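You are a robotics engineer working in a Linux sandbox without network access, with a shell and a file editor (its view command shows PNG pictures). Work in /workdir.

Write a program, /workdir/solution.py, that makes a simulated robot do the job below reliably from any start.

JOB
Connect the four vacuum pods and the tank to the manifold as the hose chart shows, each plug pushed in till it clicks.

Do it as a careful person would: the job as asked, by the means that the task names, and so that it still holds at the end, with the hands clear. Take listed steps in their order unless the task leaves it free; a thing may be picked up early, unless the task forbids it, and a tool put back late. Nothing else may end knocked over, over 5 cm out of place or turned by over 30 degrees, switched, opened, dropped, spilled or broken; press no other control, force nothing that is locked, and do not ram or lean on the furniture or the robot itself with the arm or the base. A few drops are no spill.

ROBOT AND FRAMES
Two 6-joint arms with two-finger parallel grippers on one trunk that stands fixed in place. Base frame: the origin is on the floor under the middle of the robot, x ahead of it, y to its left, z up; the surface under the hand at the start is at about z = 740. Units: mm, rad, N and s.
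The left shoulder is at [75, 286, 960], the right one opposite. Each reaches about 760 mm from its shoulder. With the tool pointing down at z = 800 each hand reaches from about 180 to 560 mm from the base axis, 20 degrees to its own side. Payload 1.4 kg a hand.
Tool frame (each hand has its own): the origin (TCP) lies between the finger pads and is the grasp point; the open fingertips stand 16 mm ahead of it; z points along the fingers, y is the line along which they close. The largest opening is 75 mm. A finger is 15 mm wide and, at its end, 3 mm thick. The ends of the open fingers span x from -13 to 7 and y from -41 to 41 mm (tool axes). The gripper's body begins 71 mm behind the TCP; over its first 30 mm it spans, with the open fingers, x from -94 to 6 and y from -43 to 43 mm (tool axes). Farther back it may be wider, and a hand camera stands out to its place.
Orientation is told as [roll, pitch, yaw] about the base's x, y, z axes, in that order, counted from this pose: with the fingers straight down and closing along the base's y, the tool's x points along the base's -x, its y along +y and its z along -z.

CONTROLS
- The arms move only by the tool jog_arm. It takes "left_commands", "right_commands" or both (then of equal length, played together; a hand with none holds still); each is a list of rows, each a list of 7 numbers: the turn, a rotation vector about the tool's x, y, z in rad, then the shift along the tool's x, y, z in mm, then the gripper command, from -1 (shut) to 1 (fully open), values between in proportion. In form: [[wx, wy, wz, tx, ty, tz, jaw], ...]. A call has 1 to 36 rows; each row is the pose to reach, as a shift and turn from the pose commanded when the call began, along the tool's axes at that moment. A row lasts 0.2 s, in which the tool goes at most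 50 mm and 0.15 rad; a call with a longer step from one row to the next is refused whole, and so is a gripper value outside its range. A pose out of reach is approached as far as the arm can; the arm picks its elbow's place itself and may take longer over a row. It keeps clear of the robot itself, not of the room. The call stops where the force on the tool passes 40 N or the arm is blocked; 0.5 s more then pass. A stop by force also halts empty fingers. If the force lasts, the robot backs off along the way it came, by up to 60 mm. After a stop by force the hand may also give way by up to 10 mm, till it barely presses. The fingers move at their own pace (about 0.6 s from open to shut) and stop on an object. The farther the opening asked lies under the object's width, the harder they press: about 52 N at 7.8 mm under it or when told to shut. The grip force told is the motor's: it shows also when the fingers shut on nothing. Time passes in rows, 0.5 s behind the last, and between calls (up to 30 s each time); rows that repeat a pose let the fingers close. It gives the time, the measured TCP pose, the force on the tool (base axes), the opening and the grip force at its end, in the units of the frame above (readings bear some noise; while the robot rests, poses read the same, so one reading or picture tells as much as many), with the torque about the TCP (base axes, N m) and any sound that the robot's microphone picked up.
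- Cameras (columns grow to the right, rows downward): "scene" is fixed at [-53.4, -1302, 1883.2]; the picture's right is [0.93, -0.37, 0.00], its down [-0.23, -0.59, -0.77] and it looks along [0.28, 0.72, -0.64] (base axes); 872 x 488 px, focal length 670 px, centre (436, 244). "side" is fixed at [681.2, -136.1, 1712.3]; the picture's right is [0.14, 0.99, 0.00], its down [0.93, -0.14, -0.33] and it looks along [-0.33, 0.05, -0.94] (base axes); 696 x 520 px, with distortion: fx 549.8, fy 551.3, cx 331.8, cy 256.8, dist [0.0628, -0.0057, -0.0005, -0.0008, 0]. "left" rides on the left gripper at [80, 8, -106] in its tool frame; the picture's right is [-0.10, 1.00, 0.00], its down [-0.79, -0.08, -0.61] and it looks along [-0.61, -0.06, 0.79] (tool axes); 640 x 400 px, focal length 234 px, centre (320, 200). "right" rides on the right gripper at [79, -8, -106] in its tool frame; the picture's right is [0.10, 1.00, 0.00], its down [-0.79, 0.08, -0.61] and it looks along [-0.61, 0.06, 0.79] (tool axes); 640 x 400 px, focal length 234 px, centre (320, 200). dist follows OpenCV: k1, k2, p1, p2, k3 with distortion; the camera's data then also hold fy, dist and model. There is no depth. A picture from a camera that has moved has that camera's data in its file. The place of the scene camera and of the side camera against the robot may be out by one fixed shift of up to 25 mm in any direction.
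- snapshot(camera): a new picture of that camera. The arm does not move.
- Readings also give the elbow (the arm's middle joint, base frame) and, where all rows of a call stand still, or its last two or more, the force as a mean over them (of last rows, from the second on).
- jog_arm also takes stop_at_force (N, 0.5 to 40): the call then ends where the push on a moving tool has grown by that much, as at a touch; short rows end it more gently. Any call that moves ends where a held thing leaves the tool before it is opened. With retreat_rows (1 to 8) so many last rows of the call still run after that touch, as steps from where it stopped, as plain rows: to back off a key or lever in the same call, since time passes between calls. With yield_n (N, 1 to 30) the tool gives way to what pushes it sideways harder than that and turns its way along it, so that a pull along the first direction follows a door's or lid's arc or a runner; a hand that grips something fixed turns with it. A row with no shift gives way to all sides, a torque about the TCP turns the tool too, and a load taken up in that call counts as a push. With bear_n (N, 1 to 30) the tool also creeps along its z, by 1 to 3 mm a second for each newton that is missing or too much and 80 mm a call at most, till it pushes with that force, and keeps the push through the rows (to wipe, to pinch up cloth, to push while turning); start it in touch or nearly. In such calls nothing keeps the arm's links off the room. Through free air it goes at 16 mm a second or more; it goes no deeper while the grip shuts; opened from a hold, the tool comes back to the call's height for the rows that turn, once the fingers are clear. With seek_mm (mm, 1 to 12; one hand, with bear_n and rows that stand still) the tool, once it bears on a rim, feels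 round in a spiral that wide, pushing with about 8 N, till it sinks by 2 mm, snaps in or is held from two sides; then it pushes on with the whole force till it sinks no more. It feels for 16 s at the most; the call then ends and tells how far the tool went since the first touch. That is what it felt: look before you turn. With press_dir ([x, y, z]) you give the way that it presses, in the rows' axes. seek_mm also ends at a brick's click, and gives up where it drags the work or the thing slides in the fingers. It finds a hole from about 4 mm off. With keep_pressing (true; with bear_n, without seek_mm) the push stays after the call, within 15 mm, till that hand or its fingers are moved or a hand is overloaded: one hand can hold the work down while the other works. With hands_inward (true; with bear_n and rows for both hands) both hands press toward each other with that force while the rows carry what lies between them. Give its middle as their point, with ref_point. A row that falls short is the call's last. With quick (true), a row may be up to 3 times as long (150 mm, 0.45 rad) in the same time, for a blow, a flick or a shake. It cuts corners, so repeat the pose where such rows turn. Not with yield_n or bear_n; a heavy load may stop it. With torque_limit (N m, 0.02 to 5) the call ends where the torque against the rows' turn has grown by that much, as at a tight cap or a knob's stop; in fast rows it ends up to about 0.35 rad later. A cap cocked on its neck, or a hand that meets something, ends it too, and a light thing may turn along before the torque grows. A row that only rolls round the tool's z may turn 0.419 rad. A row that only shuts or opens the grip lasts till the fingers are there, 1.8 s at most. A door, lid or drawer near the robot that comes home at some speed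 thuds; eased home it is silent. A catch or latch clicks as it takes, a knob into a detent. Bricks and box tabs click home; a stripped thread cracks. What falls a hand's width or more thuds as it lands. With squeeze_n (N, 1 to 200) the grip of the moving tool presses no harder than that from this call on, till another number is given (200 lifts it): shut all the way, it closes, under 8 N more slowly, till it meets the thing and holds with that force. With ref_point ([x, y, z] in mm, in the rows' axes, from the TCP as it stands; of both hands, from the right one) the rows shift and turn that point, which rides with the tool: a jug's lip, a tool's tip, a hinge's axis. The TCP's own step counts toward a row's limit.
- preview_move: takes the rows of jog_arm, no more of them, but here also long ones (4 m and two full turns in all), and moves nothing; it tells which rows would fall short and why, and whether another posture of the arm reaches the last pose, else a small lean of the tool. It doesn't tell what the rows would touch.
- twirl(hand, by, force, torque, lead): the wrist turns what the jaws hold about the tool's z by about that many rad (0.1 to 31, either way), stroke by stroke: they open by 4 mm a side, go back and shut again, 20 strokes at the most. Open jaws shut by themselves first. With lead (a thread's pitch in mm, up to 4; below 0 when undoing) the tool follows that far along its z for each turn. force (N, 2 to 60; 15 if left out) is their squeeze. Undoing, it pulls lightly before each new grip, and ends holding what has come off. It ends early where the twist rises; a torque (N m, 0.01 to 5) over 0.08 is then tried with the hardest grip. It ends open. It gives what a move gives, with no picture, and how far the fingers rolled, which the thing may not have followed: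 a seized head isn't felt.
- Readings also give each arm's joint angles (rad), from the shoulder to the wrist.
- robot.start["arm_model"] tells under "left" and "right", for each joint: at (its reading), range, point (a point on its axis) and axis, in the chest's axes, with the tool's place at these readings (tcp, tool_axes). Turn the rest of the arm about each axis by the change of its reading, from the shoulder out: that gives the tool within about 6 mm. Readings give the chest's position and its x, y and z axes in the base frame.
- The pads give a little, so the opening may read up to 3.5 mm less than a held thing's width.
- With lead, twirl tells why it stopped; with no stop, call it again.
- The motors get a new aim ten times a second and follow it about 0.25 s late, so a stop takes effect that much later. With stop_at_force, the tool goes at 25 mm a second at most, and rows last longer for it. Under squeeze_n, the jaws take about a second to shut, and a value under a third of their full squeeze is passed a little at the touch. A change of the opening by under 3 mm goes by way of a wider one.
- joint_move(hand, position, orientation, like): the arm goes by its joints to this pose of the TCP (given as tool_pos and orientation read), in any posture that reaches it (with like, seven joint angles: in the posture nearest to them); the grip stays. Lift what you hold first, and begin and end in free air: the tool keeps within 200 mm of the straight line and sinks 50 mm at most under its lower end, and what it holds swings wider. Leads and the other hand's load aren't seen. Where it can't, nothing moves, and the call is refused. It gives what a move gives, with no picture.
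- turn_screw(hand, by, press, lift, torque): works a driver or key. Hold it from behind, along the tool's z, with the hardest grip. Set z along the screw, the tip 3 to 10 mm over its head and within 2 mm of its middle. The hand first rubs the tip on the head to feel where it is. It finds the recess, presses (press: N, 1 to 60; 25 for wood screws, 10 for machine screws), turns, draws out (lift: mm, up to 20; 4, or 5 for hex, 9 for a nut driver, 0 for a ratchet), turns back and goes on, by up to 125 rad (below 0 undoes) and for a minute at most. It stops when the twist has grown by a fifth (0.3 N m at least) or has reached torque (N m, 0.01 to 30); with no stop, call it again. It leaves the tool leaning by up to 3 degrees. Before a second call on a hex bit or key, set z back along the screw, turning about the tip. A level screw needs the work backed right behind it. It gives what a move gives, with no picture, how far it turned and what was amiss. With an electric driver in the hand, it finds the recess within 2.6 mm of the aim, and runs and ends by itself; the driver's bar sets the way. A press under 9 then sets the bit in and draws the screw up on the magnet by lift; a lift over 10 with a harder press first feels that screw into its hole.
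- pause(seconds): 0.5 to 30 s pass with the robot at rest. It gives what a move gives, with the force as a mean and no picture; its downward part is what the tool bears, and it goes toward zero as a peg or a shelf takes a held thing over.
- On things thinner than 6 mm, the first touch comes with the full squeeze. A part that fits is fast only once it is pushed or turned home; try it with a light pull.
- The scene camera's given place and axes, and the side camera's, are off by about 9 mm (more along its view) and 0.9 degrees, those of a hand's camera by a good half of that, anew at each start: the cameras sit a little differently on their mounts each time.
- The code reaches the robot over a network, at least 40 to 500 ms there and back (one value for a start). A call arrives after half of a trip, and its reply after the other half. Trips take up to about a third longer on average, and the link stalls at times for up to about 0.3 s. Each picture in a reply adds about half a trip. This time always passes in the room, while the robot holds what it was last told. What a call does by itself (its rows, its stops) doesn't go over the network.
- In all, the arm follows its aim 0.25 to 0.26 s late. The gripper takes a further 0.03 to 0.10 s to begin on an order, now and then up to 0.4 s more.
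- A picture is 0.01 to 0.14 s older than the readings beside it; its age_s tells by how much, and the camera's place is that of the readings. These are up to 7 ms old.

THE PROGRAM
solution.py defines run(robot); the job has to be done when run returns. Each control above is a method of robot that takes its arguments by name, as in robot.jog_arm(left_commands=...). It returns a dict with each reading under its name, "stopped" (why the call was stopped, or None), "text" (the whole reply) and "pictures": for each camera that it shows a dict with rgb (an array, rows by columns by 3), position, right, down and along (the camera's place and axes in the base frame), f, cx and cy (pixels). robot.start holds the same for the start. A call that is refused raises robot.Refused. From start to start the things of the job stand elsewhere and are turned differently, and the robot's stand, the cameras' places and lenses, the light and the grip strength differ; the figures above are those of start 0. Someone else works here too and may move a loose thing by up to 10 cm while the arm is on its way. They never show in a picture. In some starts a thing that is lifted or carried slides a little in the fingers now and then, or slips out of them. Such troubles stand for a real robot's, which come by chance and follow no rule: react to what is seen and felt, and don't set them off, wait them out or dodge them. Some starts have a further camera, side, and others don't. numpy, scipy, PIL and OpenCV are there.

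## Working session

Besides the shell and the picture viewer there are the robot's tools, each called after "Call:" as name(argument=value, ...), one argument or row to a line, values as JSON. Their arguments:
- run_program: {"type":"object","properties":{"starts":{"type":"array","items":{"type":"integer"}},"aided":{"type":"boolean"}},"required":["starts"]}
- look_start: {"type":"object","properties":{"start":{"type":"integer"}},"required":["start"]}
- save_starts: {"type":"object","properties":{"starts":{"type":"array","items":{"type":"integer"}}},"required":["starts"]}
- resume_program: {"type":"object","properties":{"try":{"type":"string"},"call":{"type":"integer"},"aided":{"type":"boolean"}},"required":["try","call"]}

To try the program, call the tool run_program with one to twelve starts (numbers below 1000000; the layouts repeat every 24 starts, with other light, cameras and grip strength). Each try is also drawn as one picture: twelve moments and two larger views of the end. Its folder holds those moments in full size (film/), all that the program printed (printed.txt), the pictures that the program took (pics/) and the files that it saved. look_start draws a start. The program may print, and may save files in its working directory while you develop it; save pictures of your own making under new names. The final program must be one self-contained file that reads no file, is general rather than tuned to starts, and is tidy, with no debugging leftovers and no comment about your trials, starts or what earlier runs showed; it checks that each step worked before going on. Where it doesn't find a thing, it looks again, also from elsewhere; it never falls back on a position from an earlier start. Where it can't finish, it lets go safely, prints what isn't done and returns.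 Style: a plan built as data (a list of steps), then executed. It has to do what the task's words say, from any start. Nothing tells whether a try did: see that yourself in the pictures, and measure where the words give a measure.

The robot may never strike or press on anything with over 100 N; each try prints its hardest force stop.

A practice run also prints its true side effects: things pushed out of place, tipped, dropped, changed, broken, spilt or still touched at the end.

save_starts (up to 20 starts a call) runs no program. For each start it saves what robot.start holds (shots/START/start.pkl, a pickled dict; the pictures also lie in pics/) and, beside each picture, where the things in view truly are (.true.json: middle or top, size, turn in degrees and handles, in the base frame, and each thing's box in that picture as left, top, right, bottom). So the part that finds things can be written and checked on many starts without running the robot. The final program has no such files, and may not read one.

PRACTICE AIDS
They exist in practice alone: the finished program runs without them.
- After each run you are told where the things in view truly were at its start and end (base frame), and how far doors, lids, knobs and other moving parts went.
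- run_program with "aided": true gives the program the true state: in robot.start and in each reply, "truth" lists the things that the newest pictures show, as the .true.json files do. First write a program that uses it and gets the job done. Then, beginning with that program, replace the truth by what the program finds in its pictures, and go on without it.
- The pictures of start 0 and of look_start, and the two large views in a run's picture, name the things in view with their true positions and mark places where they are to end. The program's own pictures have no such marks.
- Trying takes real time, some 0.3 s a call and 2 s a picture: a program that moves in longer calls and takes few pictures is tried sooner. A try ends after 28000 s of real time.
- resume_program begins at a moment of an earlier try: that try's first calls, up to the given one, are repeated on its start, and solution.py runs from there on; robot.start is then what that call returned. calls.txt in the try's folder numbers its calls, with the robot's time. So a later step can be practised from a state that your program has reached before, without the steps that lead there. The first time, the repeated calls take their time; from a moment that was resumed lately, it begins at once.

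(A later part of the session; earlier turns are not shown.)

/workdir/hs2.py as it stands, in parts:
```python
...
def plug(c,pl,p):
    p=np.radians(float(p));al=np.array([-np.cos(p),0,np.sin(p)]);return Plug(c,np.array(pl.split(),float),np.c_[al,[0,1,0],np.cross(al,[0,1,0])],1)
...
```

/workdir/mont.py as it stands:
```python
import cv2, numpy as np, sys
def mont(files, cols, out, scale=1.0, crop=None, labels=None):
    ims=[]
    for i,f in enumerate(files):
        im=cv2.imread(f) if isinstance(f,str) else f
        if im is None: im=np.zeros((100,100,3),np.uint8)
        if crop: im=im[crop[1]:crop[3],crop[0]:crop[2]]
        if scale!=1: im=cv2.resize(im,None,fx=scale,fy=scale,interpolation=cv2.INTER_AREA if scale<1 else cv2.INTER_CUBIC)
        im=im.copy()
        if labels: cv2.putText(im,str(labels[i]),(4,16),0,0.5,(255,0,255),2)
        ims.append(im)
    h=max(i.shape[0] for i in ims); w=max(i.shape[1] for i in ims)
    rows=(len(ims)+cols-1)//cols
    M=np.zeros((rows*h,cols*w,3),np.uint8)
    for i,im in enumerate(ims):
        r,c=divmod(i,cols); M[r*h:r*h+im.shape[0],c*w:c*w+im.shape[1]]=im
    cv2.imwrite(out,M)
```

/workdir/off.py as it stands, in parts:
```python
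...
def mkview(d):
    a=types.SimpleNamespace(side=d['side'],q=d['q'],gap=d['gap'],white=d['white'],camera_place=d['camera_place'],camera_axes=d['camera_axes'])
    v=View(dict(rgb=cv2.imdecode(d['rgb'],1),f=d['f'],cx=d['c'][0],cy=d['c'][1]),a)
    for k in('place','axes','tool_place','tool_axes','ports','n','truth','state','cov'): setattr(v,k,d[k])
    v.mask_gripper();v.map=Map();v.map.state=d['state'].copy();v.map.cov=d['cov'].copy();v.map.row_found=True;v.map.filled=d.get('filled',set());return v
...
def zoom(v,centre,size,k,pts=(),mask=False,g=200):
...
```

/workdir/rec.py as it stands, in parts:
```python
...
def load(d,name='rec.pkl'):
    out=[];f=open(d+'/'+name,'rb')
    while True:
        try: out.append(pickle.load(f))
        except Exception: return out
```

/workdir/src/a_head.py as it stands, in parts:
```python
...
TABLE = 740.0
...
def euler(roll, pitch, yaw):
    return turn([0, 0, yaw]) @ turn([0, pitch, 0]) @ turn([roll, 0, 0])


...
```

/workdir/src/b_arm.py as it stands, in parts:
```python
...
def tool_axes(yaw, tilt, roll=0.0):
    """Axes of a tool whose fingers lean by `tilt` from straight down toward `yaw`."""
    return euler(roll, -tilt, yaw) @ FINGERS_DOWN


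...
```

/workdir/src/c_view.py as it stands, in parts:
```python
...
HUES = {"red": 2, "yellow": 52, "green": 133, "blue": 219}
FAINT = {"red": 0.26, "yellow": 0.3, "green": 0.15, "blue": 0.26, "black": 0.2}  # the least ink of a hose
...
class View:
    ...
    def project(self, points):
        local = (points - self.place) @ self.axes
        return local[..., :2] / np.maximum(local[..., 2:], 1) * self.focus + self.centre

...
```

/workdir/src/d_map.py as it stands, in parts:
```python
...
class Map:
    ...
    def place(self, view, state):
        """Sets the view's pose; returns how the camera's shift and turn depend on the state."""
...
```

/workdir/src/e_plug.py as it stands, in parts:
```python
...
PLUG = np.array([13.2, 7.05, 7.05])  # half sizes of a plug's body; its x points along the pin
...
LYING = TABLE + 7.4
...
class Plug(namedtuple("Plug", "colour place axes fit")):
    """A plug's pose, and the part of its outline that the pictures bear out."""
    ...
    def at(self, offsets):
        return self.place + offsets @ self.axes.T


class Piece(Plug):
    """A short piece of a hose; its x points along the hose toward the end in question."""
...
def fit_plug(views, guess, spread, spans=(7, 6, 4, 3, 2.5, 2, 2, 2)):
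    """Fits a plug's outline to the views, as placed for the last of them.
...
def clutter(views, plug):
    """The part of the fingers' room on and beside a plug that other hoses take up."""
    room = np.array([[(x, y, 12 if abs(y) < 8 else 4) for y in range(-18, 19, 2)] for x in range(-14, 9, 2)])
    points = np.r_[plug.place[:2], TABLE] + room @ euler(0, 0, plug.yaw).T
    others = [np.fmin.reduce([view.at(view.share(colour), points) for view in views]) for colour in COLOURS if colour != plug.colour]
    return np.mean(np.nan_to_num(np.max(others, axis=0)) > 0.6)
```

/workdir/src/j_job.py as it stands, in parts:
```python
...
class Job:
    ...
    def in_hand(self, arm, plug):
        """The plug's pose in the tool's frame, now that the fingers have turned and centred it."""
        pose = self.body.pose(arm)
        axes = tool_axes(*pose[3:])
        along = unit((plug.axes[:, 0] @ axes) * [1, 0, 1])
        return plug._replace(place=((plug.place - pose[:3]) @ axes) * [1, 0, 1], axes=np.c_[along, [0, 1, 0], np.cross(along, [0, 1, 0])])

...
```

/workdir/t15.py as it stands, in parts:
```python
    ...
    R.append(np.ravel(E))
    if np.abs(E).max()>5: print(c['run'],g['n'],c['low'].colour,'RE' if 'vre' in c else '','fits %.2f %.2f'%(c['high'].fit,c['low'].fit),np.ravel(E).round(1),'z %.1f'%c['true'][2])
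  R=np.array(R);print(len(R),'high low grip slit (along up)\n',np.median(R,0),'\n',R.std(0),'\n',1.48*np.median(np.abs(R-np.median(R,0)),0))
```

View /workdir/v/a.png

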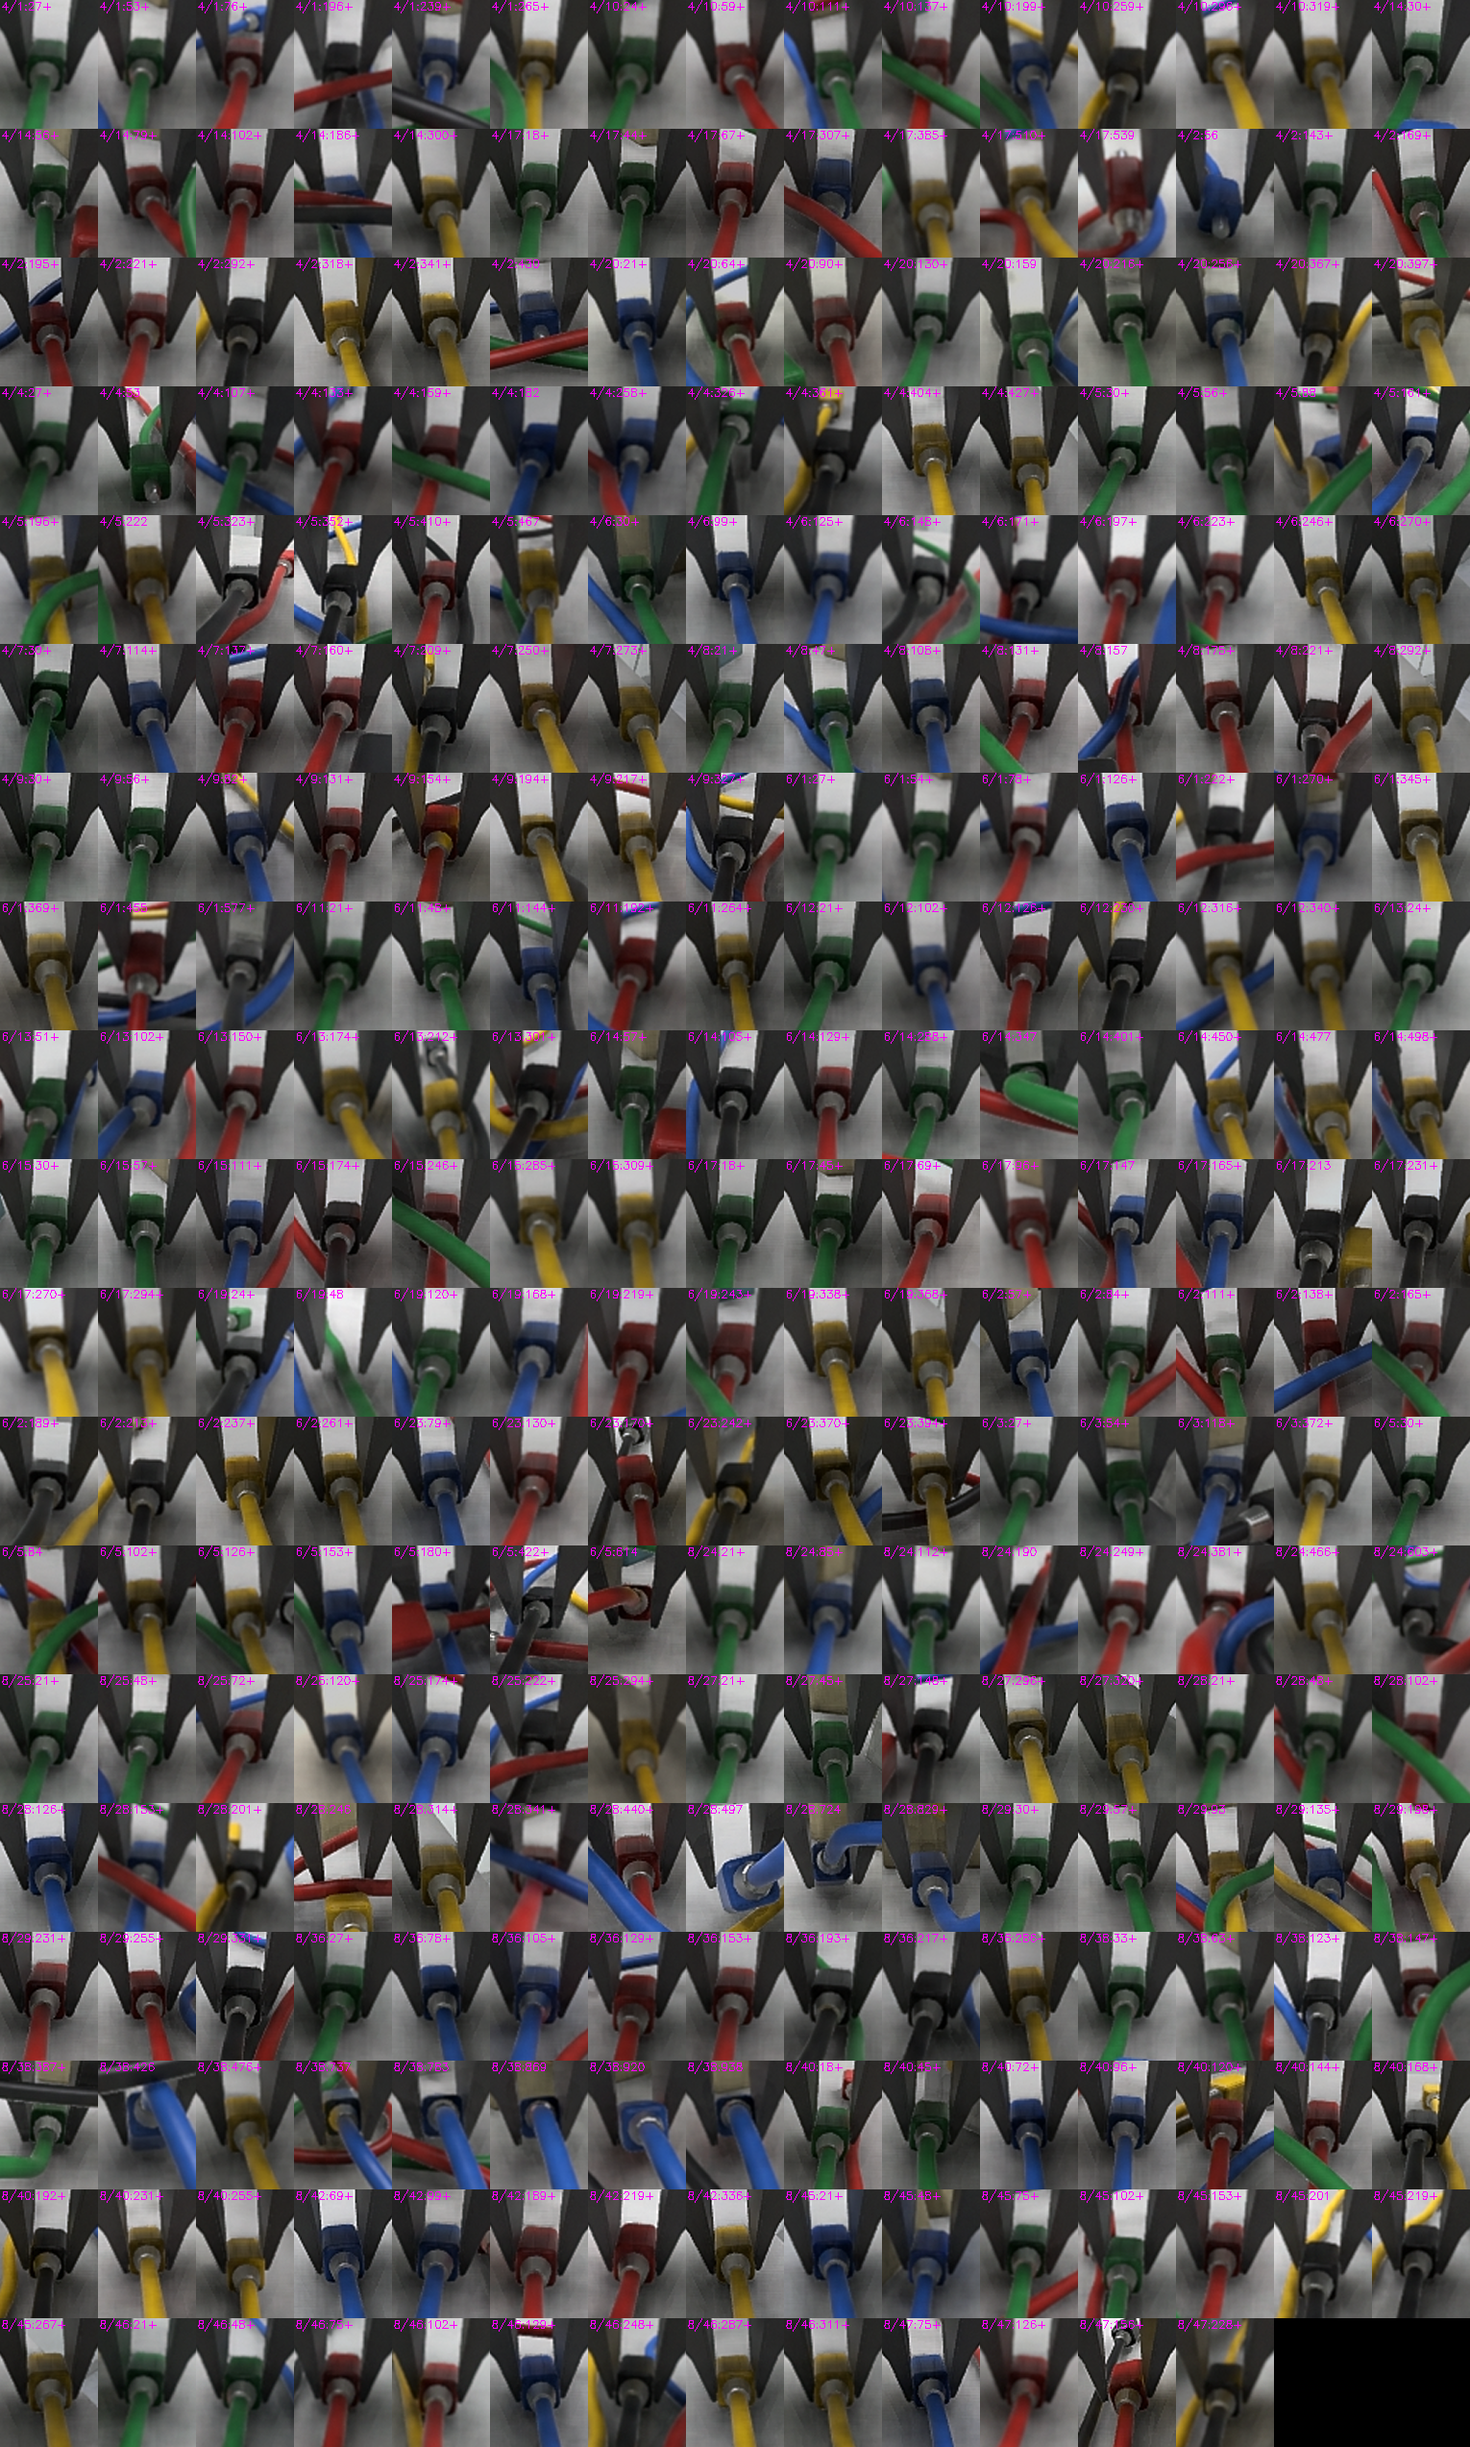

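```bash
cd /workdir; cat > t45.py <<'E'
from off import *
import pickle,re
def parse(s,colour):
    m=re.search(r'\[(.*?)\] yaw (\S+) pitch (\S+) fit (\S+)',s);return Plug(colour,np.array(m[1].split(),float),euler(0,-np.radians(float(m[3])),np.radians(float(m[2]))),float(m[4]))
P=[p for p in pickle.load(open('picks.pkl','rb')) if 'grip' in p]
out=[]
for p in P:
    v=mkview(p['grip']);a,b=p['grip_line'].split('->')
    def fix(h): 
        al=h.axes[:,0];return h._replace(axes=np.c_[al,[0,1,0],np.cross(al,[0,1,0])])
    guess,held=fix(parse(a,p['colour'])),fix(parse(b,p['colour']))
    c=v.project(v.tool_place+v.tool_axes@[0,0,12]).round().astype(int)
    S=[]
    for d in p['slits'][:2]:
        S.append(d)
    out.append(dict(id=p['id'],ok=p['ok'],pop=p['pop'],colour=p['colour'],guess=tuple(guess),held=tuple(held),grip=p['grip'],slits=S))
pickle.dump(out,open('grips.pkl','wb'));print(len(out))
E
OMP_NUM_THREADS=1 python t45.py; cat > t46.py <<'E'
from off import *
import pickle,re,sys
P=pickle.load(open('grips.pkl','rb'))
def snared(view,held):
    """part of the plug's width over which, all along its top, something else shows"""
    top=held.at(np.array([[(x,y,PLUG[2]) for x in np.linspace(-12,6,7)] for y in np.linspace(-5.5,5.5,12)]))
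    rgb=view.in_hand(cv2.blur(view.rgb,(1,1)),top).astype(np.float32)
    h,s,val=cv2.split(cv2.cvtColor(np.nan_to_num(rgb),cv2.COLOR_RGB2HSV))
    if held.colour=='black': foreign=(s>.45)&(s*val>.06)
    else:
        own=(np.abs((h-HUES[held.colour]+180)%360-180)<35)&(s>.25)
        foreign=~own
    return np.sort(foreign.mean(0))[2],foreign.mean()
R=[]
for p in P:
    v=mkview(p['grip']);held=Plug(*p['held']);g=Plug(*p['guess'])
    a=snared(v,held)
    im=zoom(v,v.project(v.tool_place+v.tool_axes@[0,0,12]),(64,84),1.6,[(v.project(v.tool_place+held.at(np.array([(x,y,PLUG[2]) for x in(-12,6) for y in(-5.5,5.5)]))@v.tool_axes.T),(255,255,0))])[::-1,::-1].copy()
    cv2.putText(im,'%s%s'%(p['id'][2:],'+'*p['ok']+'P'*p['pop']),(1,10),0,.38,(255,0,255),1);cv2.putText(im,'%.2f %.2f'%a,(1,128),0,.38,(0,255,255),1)
    R.append((a,p,im))
R.sort(key=lambda r:-r[0][0]-r[0][1]/10)
print([(k,r[1]['id']) for k,r in enumerate(R) if r[1]['pop']])
ims=[r[2] for r in R[:75]]
cv2.imwrite('v/a.png',np.vstack([np.hstack(ims[k:k+15]) for k in range(0,len(ims),15)]))
E
OMP_NUM_THREADS=1 python t46.py
```

```text
403
[(10, '028/38:174'), (11, '024/17:434'), (23, '028/28:270'), (27, '028/38:300'), (28, '026/3:244'), (29, '028/28:370'), (32, '028/27:220'), (33, '026/14:172'), (35, '028/38:228'), (210, '024/4:291')]
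```

View /workdir/v/a.png

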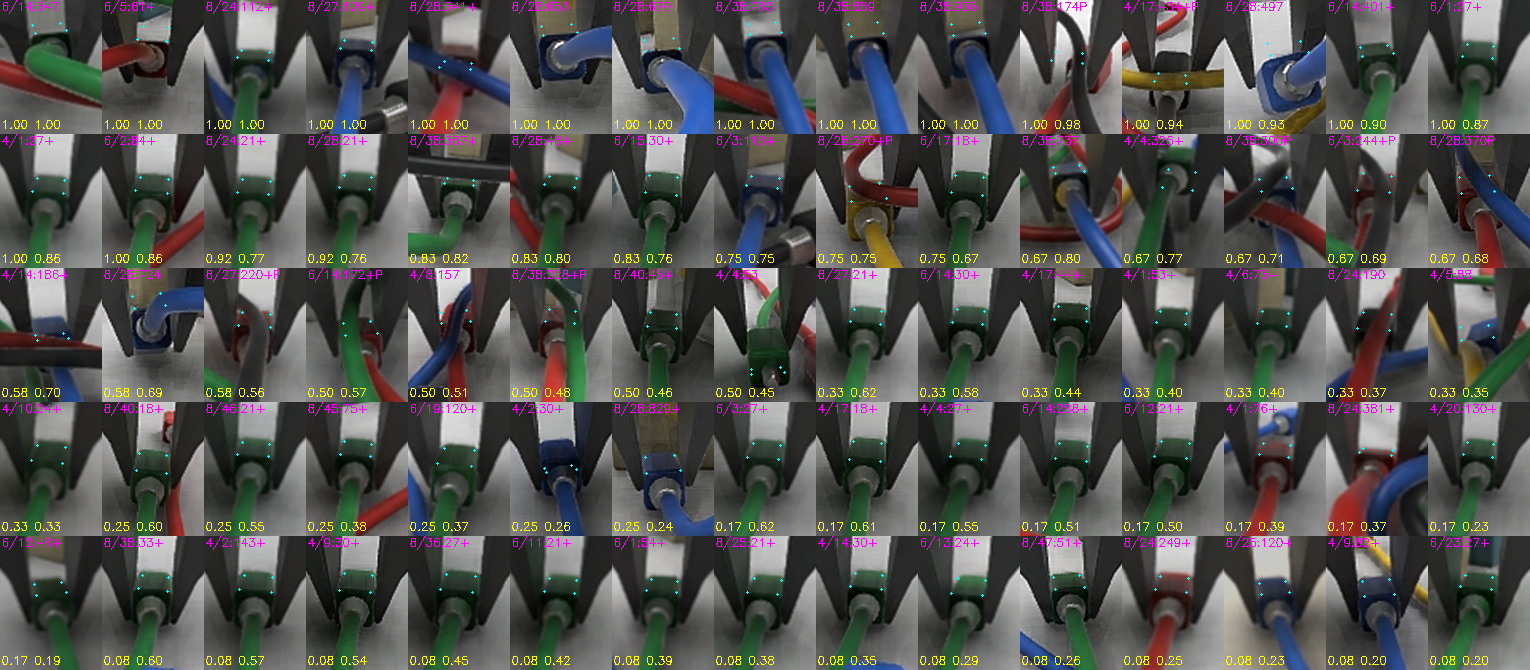

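```bash
cd /workdir; cat > t46.py <<'E'
from off import *
import pickle,re,sys
P=pickle.load(open('grips.pkl','rb'))
def snared(view,held):
    top=held.at(np.array([[(x,y,PLUG[2]) for x in np.linspace(-12,4,7)] for y in np.linspace(-5.5,5.5,12)]))
    rgb=view.in_hand(view.rgb,top).astype(np.float32)
    h,s,val=cv2.split(cv2.cvtColor(np.nan_to_num(rgb),cv2.COLOR_RGB2HSV))
    if held.colour=='black': foreign=(s>.4)&(s*val>.05)|(val>.45)
    else:
        foreign=s*np.cos(np.minimum(1.5*np.radians(np.abs((h-HUES[held.colour]+180)%360-180)),3))<0.33*FAINT[held.colour]/.26*.6
    return np.sort(foreign.mean(0))[2],foreign.mean()
R=[]
for p in P:
    v=mkview(p['grip']);held=Plug(*p['held']);g=Plug(*p['guess'])
    a=snared(v,held)
    im=zoom(v,v.project(v.tool_place+v.tool_axes@[0,0,12]),(64,84),1.6,[(v.project(v.tool_place+held.at(np.array([(x,y,PLUG[2]) for x in(-12,6) for y in(-5.5,5.5)]))@v.tool_axes.T),(255,255,0))])[::-1,::-1].copy()
    cv2.putText(im,'%s%s'%(p['id'][2:],'+'*p['ok']+'P'*p['pop']),(1,10),0,.38,(255,0,255),1);cv2.putText(im,'%.2f %.2f'%a,(1,128),0,.38,(0,255,255),1)
    R.append((a,p,im))
R.sort(key=lambda r:-r[0][0]-r[0][1]/10)
print([(k,r[1]['id'],r[0]) for k,r in enumerate(R) if r[1]['pop'] and k>30])
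ims=[r[2] for r in R[:45]]
cv2.imwrite('v/a.png',np.vstack([np.hstack(ims[k:k+15]) for k in range(0,len(ims),15)]))
E
OMP_NUM_THREADS=1 python t46.py
```

```text
[(32, '028/28:270', (0.3333333333333333, 0.5476190476190477)), (162, '024/4:291', (0.0, 0.0))]
```

View /workdir/v/a.png

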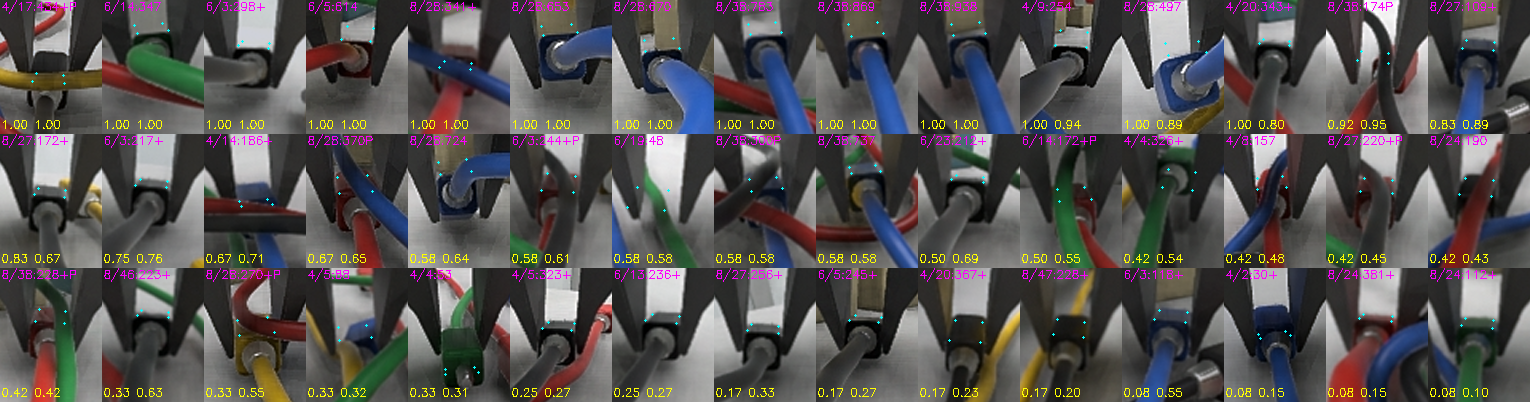

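```bash
cd /workdir; cat > t47.py <<'E'
from off import *
import pickle,re,sys
def parse(s,colour):
    m=re.search(r'\[(.*?)\] yaw (\S+) pitch (\S+) fit (\S+)',s);return m and Plug(colour,np.array(m[1].split(),float),euler(0,-np.radians(float(m[3])),np.radians(float(m[2]))),float(m[4]))
P=[p for p in pickle.load(open('picks.pkl','rb')) if p['kind']=='Plug' and 'low' in p]
out=[]
for p in P:
    a=parse(p['high_line'],p['colour']);b=parse(p['low_line'],p['colour'])
    T=[t for t in p['low']['truth'] or [] if 'plug' in t['name'] and p['colour'] in t['name']]
    if not T or not a or not b: continue
    t=min(T,key=lambda t:np.linalg.norm(np.array(t['centre'])-b.place))
    if np.linalg.norm(np.array(t['centre'])-b.place)>35: continue
    out.append(dict(id=p['id'],ok=p['ok'],lay=p['lay'],a=tuple(a),high=p['high'],low=p['low'],z=t['centre'][2],dip=90-t['tilt'],gap=p.get('gap')))
    if abs(90-t['tilt'])>5: print(p['id'],p['colour'],'lay'*p['lay'],'true dip',90-t['tilt'],'z',t['centre'][2],'fit dip %.0f z %.0f f%.2f'%(np.degrees(b.dip),b.place[2],b.fit),p.get('gap'),p['ok'])
pickle.dump(out,open('lows.pkl','wb'));print(len(out))
E
OMP_NUM_THREADS=1 python t47.py
```

```text
024/10:236 black  true dip 9 z 750.0 fit dip 8 z 750 f0.75 13.9 True
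024/10:296 yellow  true dip 7 z 749.0 fit dip 5 z 748 f0.91 14.2 True
024/14:247 black  true dip 38 z 756.0 fit dip -4 z 765 f0.60 0.0 False
024/17:361 yellow  true dip 7 z 749.0 fit dip 4 z 748 f0.90 13.9 True
024/17:434 black  true dip 7 z 749.0 fit dip -3 z 752 f0.61 13.9 True
024/17:539 red  true dip -30 z 758.0 fit dip -1 z 761 f0.67 14.1 False
024/20:343 black  true dip 11 z 750.0 fit dip 8 z 749 f0.86 14.4 True
024/20:397 yellow  true dip 7 z 749.0 fit dip 4 z 749 f0.81 14.3 True
024/5:352 black  true dip -8 z 762.0 fit dip -10 z 765 f0.85 13.7 True
024/5:467 yellow  true dip -14 z 763.0 fit dip -1 z 766 f0.81 13.9 False
024/7:250 yellow  true dip 7 z 749.0 fit dip 4 z 747 f0.94 13.9 True
024/9:194 yellow  true dip 7 z 749.0 fit dip 6 z 747 f0.95 14.0 True
024/9:254 black  true dip 14 z 750.0 fit dip 11 z 752 f0.79 13.7 False
026/1:345 yellow  true dip 6 z 749.0 fit dip 5 z 749 f0.95 14.2 True
026/1:455 red  true dip -17 z 764.0 fit dip -2 z 762 f0.81 14.0 False
026/1:540 blue  true dip -14 z 767.0 fit dip -3 z 763 f0.71 0.0 False
026/11:168 black  true dip 11 z 750.0 fit dip 0 z 753 f0.78 14.1 True
026/12:316 yellow  true dip 8 z 749.0 fit dip 5 z 748 f0.85 14.3 True
026/13:263 black  true dip 12 z 750.0 fit dip -0 z 742 f0.34 None False
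026/14:336 green  true dip 18 z 751.0 fit dip 0 z 754 f0.39 None False
026/14:347 green  true dip 18 z 751.0 fit dip 4 z 746 f0.51 14.4 False
026/14:401 green  true dip 11 z 751.0 fit dip 7 z 751 f0.68 14.1 True
026/15:285 yellow  true dip 8 z 749.0 fit dip 5 z 749 f0.90 14.4 True
026/17:270 yellow  true dip 8 z 749.0 fit dip 5 z 749 f0.90 14.2 True
026/23:212 black  true dip 6 z 749.0 fit dip 5 z 749 f0.78 13.6 True
026/23:370 yellow  true dip 6 z 749.0 fit dip 4 z 747 f0.75 14.3 True
026/3:78 blue  true dip 7 z 749.0 fit dip 4 z 750 f0.76 0.0 False
026/3:118 blue  true dip 6 z 749.0 fit dip 3 z 749 f0.68 14.2 True
026/3:298 black  true dip 8 z 752.0 fit dip 6 z 749 f0.92 14.1 True
026/5:245 black  true dip 7 z 749.0 fit dip 5 z 748 f0.92 13.8 True
026/5:340 red lay true dip -13 z 769.0 fit dip -2 z 763 f0.80 19.9 False
026/5:422 black  true dip 9 z 751.0 fit dip 1 z 754 f0.74 13.9 True
026/5:614 red  true dip 19 z 751.0 fit dip -1 z 751 f0.40 14.0 False
028/24:112 green  true dip 6 z 752.0 fit dip 3 z 753 f0.69 13.7 True
028/24:365 black  true dip -30 z 771.0 fit dip -2 z 774 f0.55 0.0 False
028/24:381 red  true dip 8 z 751.0 fit dip 3 z 750 f0.64 14.3 True
028/24:408 black  true dip 17 z 753.0 fit dip 1 z 765 f0.52 4.9 False
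028/27:69 blue  true dip 9 z 750.0 fit dip 7 z 748 f0.72 0.0 False
028/27:109 blue  true dip 6 z 749.0 fit dip 4 z 748 f0.81 14.4 True
028/27:296 yellow  true dip 7 z 749.0 fit dip 5 z 749 f0.96 13.8 True
028/28:341 red  true dip 15 z 753.0 fit dip 1 z 747 f0.41 14.1 True
028/28:464 blue lay true dip 30 z 753.0 fit dip 0 z 749 f0.25 None False
028/28:473 blue lay true dip 30 z 753.0 fit dip -0 z 746 f0.26 None False
028/28:482 blue lay true dip 30 z 753.0 fit dip 5 z 754 f0.81 14.0 False
028/28:497 blue  true dip 19 z 769.0 fit dip 4 z 758 f0.59 14.0 False
028/28:515 blue lay true dip 28 z 756.0 fit dip -0 z 748 f0.14 None False
028/28:530 blue lay true dip 28 z 756.0 fit dip 1 z 762 f0.39 None False
028/28:545 blue lay true dip 28 z 756.0 fit dip -0 z 747 f0.21 None False
028/28:587 blue lay true dip 28 z 753.0 fit dip 3 z 752 f0.89 14.3 False
028/28:653 blue  true dip 18 z 752.0 fit dip 4 z 749 f0.60 14.4 False
028/28:670 blue  true dip 18 z 752.0 fit dip 5 z 758 f0.62 13.8 False
028/28:724 blue  true dip 30 z 753.0 fit dip -3 z 756 f0.43 13.8 False
028/28:786 blue  true dip 31 z 755.0 fit dip 1 z 759 f0.47 7.7 False
028/28:802 blue  true dip 28 z 755.0 fit dip 2 z 747 f0.19 None False
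028/28:829 blue  true dip 7 z 752.0 fit dip 3 z 753 f0.63 13.8 True
028/29:159 yellow lay true dip 7 z 749.0 fit dip 3 z 750 f0.96 14.3 False
028/29:307 black  true dip 9 z 750.0 fit dip 8 z 749 f0.95 14.0 True
028/38:147 red  true dip 6 z 749.0 fit dip 4 z 749 f0.87 13.9 True
028/38:228 red  true dip 14 z 751.0 fit dip 1 z 746 f0.42 14.1 True
028/38:328 black  true dip -10 z 753.0 fit dip -10 z 752 f0.90 13.7 True
028/38:358 blue  true dip 17 z 752.0 fit dip 3 z 745 f0.20 None False
028/38:414 blue  true dip 23 z 754.0 fit dip 2 z 749 f0.36 None False
028/38:426 blue  true dip 23 z 754.0 fit dip 4 z 744 f0.44 14.2 False
028/38:551 blue  true dip 25 z 755.0 fit dip 3 z 746 f0.24 None False
028/38:658 blue  true dip 12 z 751.0 fit dip -0 z 745 f0.24 None False
028/38:706 blue  true dip 9 z 758.0 fit dip 4 z 760 f0.87 0.0 False
028/38:737 blue  true dip 14 z 753.0 fit dip 10 z 754 f0.55 14.2 False
028/38:755 blue  true dip 12 z 753.0 fit dip 7 z 748 f0.50 19.8 False
028/38:783 blue  true dip 13 z 753.0 fit dip -0 z 744 f0.49 14.2 False
028/38:801 blue  true dip 14 z 753.0 fit dip 1 z 747 f0.45 19.1 False
028/38:814 blue  true dip 13 z 753.0 fit dip 2 z 744 f0.41 18.9 False
028/38:869 blue  true dip 18 z 754.0 fit dip 1 z 752 f0.50 14.2 False
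028/38:920 blue  true dip 17 z 754.0 fit dip 6 z 746 f0.50 14.2 False
028/38:938 blue  true dip 16 z 754.0 fit dip -1 z 752 f0.55 14.4 False
028/46:223 black  true dip 8 z 749.0 fit dip 6 z 750 f0.88 14.3 True
028/46:287 yellow  true dip 9 z 749.0 fit dip 7 z 748 f0.95 13.9 True
028/47:201 black  true dip 10 z 750.0 fit dip 8 z 750 f0.79 14.3 True
499
```

```bash
cd /workdir; cat > t48.py <<'E'
from off import *
import pickle,re,sys
P=pickle.load(open('lows.pkl','rb'));part=int(sys.argv[1])
H=[(0,0),(6,0),(12,0),(3,.2),(5,.35),(7,.5),(10,.2),(12,-.25),(20,0),(20,-.3)]
out={}
for p in P[part::2]:
    high,low=mkview(p['high']),mkview(p['low']);plug=Plug(*p['a'])
    sight=(high.place-plug.place)/(high.place-plug.place)[2]
    out[p['id']]=[tuple(fit_plug([high,low],plug._replace(place=plug.place+h*sight,axes=plug.axes@euler(0,d,0)),[10,10,4,.2,.04+.1*abs(d),.2])) for h,d in H]
pickle.dump(out,open(f'lowfit{part}.pkl','wb'))
E
(OMP_NUM_THREADS=1 python t48.py 0 & OMP_NUM_THREADS=1 python t48.py 1; wait); cat > t49.py <<'E'
from off import *
import pickle
P=pickle.load(open('lows.pkl','rb'));F={**pickle.load(open('lowfit0.pkl','rb')),**pickle.load(open('lowfit1.pkl','rb'))}
pickle.dump([{k:v for k,v in p.items() if k not in('high','low')} for p in P],open('lows_small.pkl','wb'))
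def ev(idx,pz,pd,show=False):
    E=[]
    for p in P:
        f=max((Plug(*F[p['id']][k]) for k in idx),key=lambda f:f.fit-pz*abs(f.place[2]-LYING-13*max(f.dip,0))-pd*abs(f.dip))
        E.append((p['dip'],np.degrees(f.dip)-p['dip'],f.place[2]-p['z'],f.fit))
        if show and abs(E[-1][1])>6: print(p['id'],p['a'][0],'true',p['dip'],p['z'],'fit %.0f %.0f f%.2f'%(np.degrees(f.dip),f.place[2],f.fit),p['ok'])
    E=np.array(E);big=np.abs(E[:,0])>10
    print(idx,pz,pd,'big',big.sum(),'dip err>6:',(np.abs(E[big,1])>6).sum(),'z>5',(np.abs(E[big,2])>5).sum(),'| flat err>6:',(np.abs(E[~big,1])>6).sum(),'z>5',(np.abs(E[~big,2])>5).sum(),'rms %.2f'%np.std(E[~big,1]))
ev([0,1,2],.005,0)
for idx in([0,1,2,3,4,5],[0,1,2,3,5],[0,1,2,3,4,5,7],list(range(10))):
  for pd in(0,.1,.2,.3): ev(idx,.005,pd)
ev([0,1,2,3,4,5,7],.005,.1,True)
E
python t49.py
```

```text
[0, 1, 2] 0.005 0 big 44 dip err>6: 38 z>5 21 | flat err>6: 14 z>5 40 rms 1.96
[0, 1, 2, 3, 4, 5] 0.005 0 big 44 dip err>6: 16 z>5 7 | flat err>6: 50 z>5 48 rms 5.62
[0, 1, 2, 3, 4, 5] 0.005 0.1 big 44 dip err>6: 16 z>5 8 | flat err>6: 37 z>5 44 rms 4.52
[0, 1, 2, 3, 4, 5] 0.005 0.2 big 44 dip err>6: 17 z>5 8 | flat err>6: 31 z>5 43 rms 3.92
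[0, 1, 2, 3, 4, 5] 0.005 0.3 big 44 dip err>6: 18 z>5 8 | flat err>6: 26 z>5 43 rms 3.24
[0, 1, 2, 3, 5] 0.005 0 big 44 dip err>6: 15 z>5 7 | flat err>6: 44 z>5 47 rms 5.22
[0, 1, 2, 3, 5] 0.005 0.1 big 44 dip err>6: 16 z>5 8 | flat err>6: 35 z>5 43 rms 4.25
[0, 1, 2, 3, 5] 0.005 0.2 big 44 dip err>6: 17 z>5 8 | flat err>6: 30 z>5 43 rms 3.98
[0, 1, 2, 3, 5] 0.005 0.3 big 44 dip err>6: 18 z>5 8 | flat err>6: 25 z>5 43 rms 3.09
[0, 1, 2, 3, 4, 5, 7] 0.005 0 big 44 dip err>6: 13 z>5 7 | flat err>6: 60 z>5 52 rms 5.91
[0, 1, 2, 3, 4, 5, 7] 0.005 0.1 big 44 dip err>6: 13 z>5 7 | flat err>6: 44 z>5 47 rms 4.73
[0, 1, 2, 3, 4, 5, 7] 0.005 0.2 big 44 dip err>6: 14 z>5 8 | flat err>6: 36 z>5 46 rms 4.11
[0, 1, 2, 3, 4, 5, 7] 0.005 0.3 big 44 dip err>6: 17 z>5 8 | flat err>6: 28 z>5 45 rms 3.34
[0, 1, 2, 3, 4, 5, 6, 7, 8, 9] 0.005 0 big 44 dip err>6: 11 z>5 7 | flat err>6: 59 z>5 52 rms 5.78
[0, 1, 2, 3, 4, 5, 6, 7, 8, 9] 0.005 0.1 big 44 dip err>6: 12 z>5 7 | flat err>6: 43 z>5 48 rms 4.63
[0, 1, 2, 3, 4, 5, 6, 7, 8, 9] 0.005 0.2 big 44 dip err>6: 14 z>5 8 | flat err>6: 34 z>5 47 rms 3.95
[0, 1, 2, 3, 4, 5, 6, 7, 8, 9] 0.005 0.3 big 44 dip err>6: 16 z>5 8 | flat err>6: 28 z>5 47 rms 3.36
024/10:137 red true 0 747.0 fit 8 747 f0.68 True
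024/10:222 black true 0 747.0 fit 21 754 f0.60 False
024/14:131 black true 0 747.0 fit -11 750 f0.83 True
024/14:247 black true 38 756.0 fit -23 762 f0.66 False
024/17:183 red true 0 749.0 fit -6 749 f0.85 False
024/17:200 red true 0 749.0 fit -7 748 f0.81 False
024/17:257 red true 0 749.0 fit -7 749 f0.81 False
024/17:434 black true 7 749.0 fit -3 753 f0.61 True
024/2:113 blue true 4 751.0 fit -12 750 f0.87 False
024/2:128 blue true 4 751.0 fit -12 750 f0.87 False
024/2:195 red true 0 747.0 fit 12 747 f0.71 True
024/2:247 blue true 0 750.0 fit 8 744 f0.39 False
024/2:258 blue true 0 750.0 fit 14 745 f0.43 False
024/2:367 blue true 0 749.0 fit 15 750 f0.50 False
024/2:380 blue true 0 749.0 fit 14 750 f0.44 False
024/2:391 blue true 0 749.0 fit 14 751 f0.47 False
024/2:402 blue true 0 749.0 fit 15 751 f0.44 False
024/2:430 blue true 0 750.0 fit -6 747 f0.68 False
024/20:279 black true 0 747.0 fit -7 752 f0.71 False
024/4:53 green true 5 749.0 fit -8 754 f0.57 False
024/4:159 red true 0 747.0 fit 17 750 f0.65 True
024/4:232 blue true 0 747.0 fit 23 752 f0.55 False
024/4:243 blue true 0 747.0 fit 17 750 f0.56 False
024/8:221 black true 0 747.0 fit 12 755 f0.55 True
026/1:179 blue true 0 747.0 fit 7 756 f0.45 False
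026/1:330 yellow true 5 749.0 fit -1 750 f0.99 False
026/1:540 blue true -14 767.0 fit -3 763 f0.71 False
026/11:96 black true 0 747.0 fit 11 753 f0.39 False
026/11:168 black true 11 750.0 fit 0 753 f0.78 True
026/12:183 black true 0 747.0 fit 8 750 f0.41 False
026/13:263 black true 12 750.0 fit 0 742 f0.34 False
026/13:301 black true 1 758.0 fit -11 757 f0.75 True
026/14:288 green true -5 751.0 fit 3 748 f0.61 True
026/15:174 black true 5 749.0 fit -5 749 f0.76 True
026/2:138 red true 0 747.0 fit 16 750 f0.61 True
026/5:204 black true 0 747.0 fit 24 759 f0.69 False
026/5:217 black true 0 747.0 fit 24 756 f0.70 False
026/5:340 red true -13 769.0 fit -2 763 f0.80 False
026/5:422 black true 9 751.0 fit 1 754 f0.74 True
026/5:614 red true 19 751.0 fit -1 751 f0.40 False
028/24:112 green true 6 752.0 fit 15 748 f0.73 True
028/24:365 black true -30 771.0 fit -2 774 f0.56 False
028/24:408 black true 17 753.0 fit 1 765 f0.50 False
028/27:320 yellow true 0 747.0 fit -8 753 f0.87 True
028/28:515 blue true 28 756.0 fit -0 748 f0.14 False
028/28:802 blue true 28 755.0 fit 11 759 f0.26 False
028/28:829 blue true 7 752.0 fit 16 753 f0.68 True
028/29:84 yellow true 4 750.0 fit 23 754 f0.48 False
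028/29:135 blue true 0 748.0 fit 19 757 f0.56 True
028/29:222 black true 0 747.0 fit -13 758 f0.38 False
028/29:279 black true 0 747.0 fit 32 753 f0.71 False
028/29:331 black true 0 747.0 fit -7 750 f0.71 True
028/38:300 blue true 0 747.0 fit 17 753 f0.48 False
028/38:358 blue true 17 752.0 fit -14 757 f0.27 False
028/38:615 blue true 5 751.0 fit 15 752 f0.29 False
028/38:658 blue true 12 751.0 fit 0 745 f0.24 False
028/38:783 blue true 13 753.0 fit 22 752 f0.67 False
[0, 1, 2, 3, 4, 5, 7] 0.005 0.1 big 44 dip err>6: 13 z>5 7 | flat err>6: 44 z>5 47 rms 4.73
```

```bash
cd /workdir; cat > t49.py <<'E'
from off import *
import pickle
P=pickle.load(open('lows_small.pkl','rb'));F={**pickle.load(open('lowfit0.pkl','rb')),**pickle.load(open('lowfit1.pkl','rb'))}
R=[]
for p in P:
    G=[Plug(*f) for f in F[p['id']]]
    a=max(G[:3],key=lambda f:f.fit-.005*abs(f.place[2]-LYING));b=max(G[3:6],key=lambda f:f.fit-.005*abs(f.place[2]-LYING-13*f.dip))
    R.append((p,a,b))
for m in(.0,.04,.08,.12,.16):
  for lo in(0,.6,.7,.75):
    E=np.array([(p['dip'],np.degrees((b if b.fit>max(a.fit+m,lo) else a).dip)-p['dip'],p['ok']) for p,a,b in R]);big=E[:,0]>10
    print(m,lo,'big wrong',(np.abs(E[big,1])>6).sum(),'of',big.sum(),'flat wrong',(np.abs(E[~big,1])>6).sum(),'of these were ok',((np.abs(E[:,1])>6)&~big&(E[:,2]>0)).sum())
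print(' '.join('%d:%.2f>%.2f(%.0f)'%(p['dip'],a.fit,b.fit,np.degrees(b.dip)) for p,a,b in R if p['dip']>10))
E
python t49.py
```

```text
0.0 0 big wrong 10 of 38 flat wrong 54 of these were ok 16
0.0 0.6 big wrong 20 of 38 flat wrong 34 of these were ok 12
0.0 0.7 big wrong 25 of 38 flat wrong 23 of these were ok 5
0.0 0.75 big wrong 27 of 38 flat wrong 20 of these were ok 4
0.04 0 big wrong 10 of 38 flat wrong 38 of these were ok 10
0.04 0.6 big wrong 20 of 38 flat wrong 28 of these were ok 9
0.04 0.7 big wrong 25 of 38 flat wrong 23 of these were ok 5
0.04 0.75 big wrong 27 of 38 flat wrong 20 of these were ok 4
0.08 0 big wrong 11 of 38 flat wrong 29 of these were ok 6
0.08 0.6 big wrong 21 of 38 flat wrong 23 of these were ok 6
0.08 0.7 big wrong 26 of 38 flat wrong 21 of these were ok 4
0.08 0.75 big wrong 28 of 38 flat wrong 20 of these were ok 4
0.12 0 big wrong 15 of 38 flat wrong 22 of these were ok 5
0.12 0.6 big wrong 22 of 38 flat wrong 21 of these were ok 5
0.12 0.7 big wrong 26 of 38 flat wrong 20 of these were ok 4
0.12 0.75 big wrong 28 of 38 flat wrong 20 of these were ok 4
0.16 0 big wrong 18 of 38 flat wrong 22 of these were ok 5
0.16 0.6 big wrong 23 of 38 flat wrong 21 of these were ok 5
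0.16 0.7 big wrong 26 of 38 flat wrong 20 of these were ok 4
0.16 0.75 big wrong 28 of 38 flat wrong 20 of these were ok 4
38:0.60>0.45(1) 11:0.86>0.84(9) 14:0.79>0.84(13) 11:0.78>0.77(2) 12:0.34>0.27(24) 18:0.39>0.51(17) 18:0.52>0.65(17) 11:0.68>0.67(9) 19:0.40>0.37(27) 17:0.50>0.31(12) 15:0.41>0.53(12) 30:0.25>0.45(26) 30:0.26>0.43(27) 30:0.81>0.99(26) 19:0.60>0.96(17) 28:0.14>0.16(11) 28:0.39>0.68(26) 28:0.21>0.39(25) 28:0.89>0.96(26) 18:0.60>0.88(20) 18:0.62>0.89(20) 30:0.43>0.63(25) 31:0.47>0.72(33) 28:0.21>0.26(11) 14:0.42>0.55(15) 17:0.20>0.16(12) 23:0.36>0.54(22) 23:0.44>0.74(21) 25:0.23>0.48(22) 12:0.24>0.28(21) 14:0.55>0.57(13) 12:0.50>0.56(14) 13:0.49>0.67(22) 14:0.45>0.55(16) 13:0.41>0.53(14) 18:0.50>0.69(18) 17:0.50>0.62(20) 16:0.55>0.87(16)
```

```bash
cd /workdir; cat > t50.py <<'E'
from off import *
import pickle,re,sys
def parse(s,colour,K=Plug):
    m=re.search(r'\[(.*?)\] yaw (\S+) pitch (\S+) fit (\S+)',s);return m and K(colour,np.array(m[1].split(),float),euler(0,-np.radians(float(m[3])),np.radians(float(m[2]))),float(m[4]))
P=[p for p in pickle.load(open('picks.pkl','rb')) if p['kind']=='Piece' and 'low' in p and parse(p['low_line'],p['colour'])]
out=[dict(id=p['id'],thing=tuple(parse(p['low_line'],p['colour'])),high=p['high'],low=p['low'],gap=p.get('gap')) for p in P]
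pickle.dump(out,open('pieces.pkl','wb'))
ims=[]
for p in sorted(out,key=lambda p:clutter([mkview(p['low'])],Piece(*p['thing']))):
    v=mkview(p['low']);t=Piece(*p['thing']);c=clutter([v],t)
    room=np.r_[t.place[:2],TABLE]+np.array([(x,y,4) for x in(-14,8) for y in(-18,18)])@t.axes.T
    im=zoom(v,v.project(t.place),(100,80),1.0,[(v.project(room),(255,255,0))])[::-1,::-1].copy()
    cv2.putText(im,p['id'][2:],(1,9),0,.36,(255,0,255),1);cv2.putText(im,'%.2f %s'%(c,p['gap'] if p['gap'] is not None else ''),(1,77),0,.38,(0,255,255),1);ims.append(im)
while len(ims)%15: ims.append(0*ims[0])
cv2.imwrite('v/a.png',np.vstack([np.hstack(ims[k:k+15]) for k in range(0,len(ims),15)]));print(len(out))
E
OMP_NUM_THREADS=1 python t50.py
```

```text
86
```

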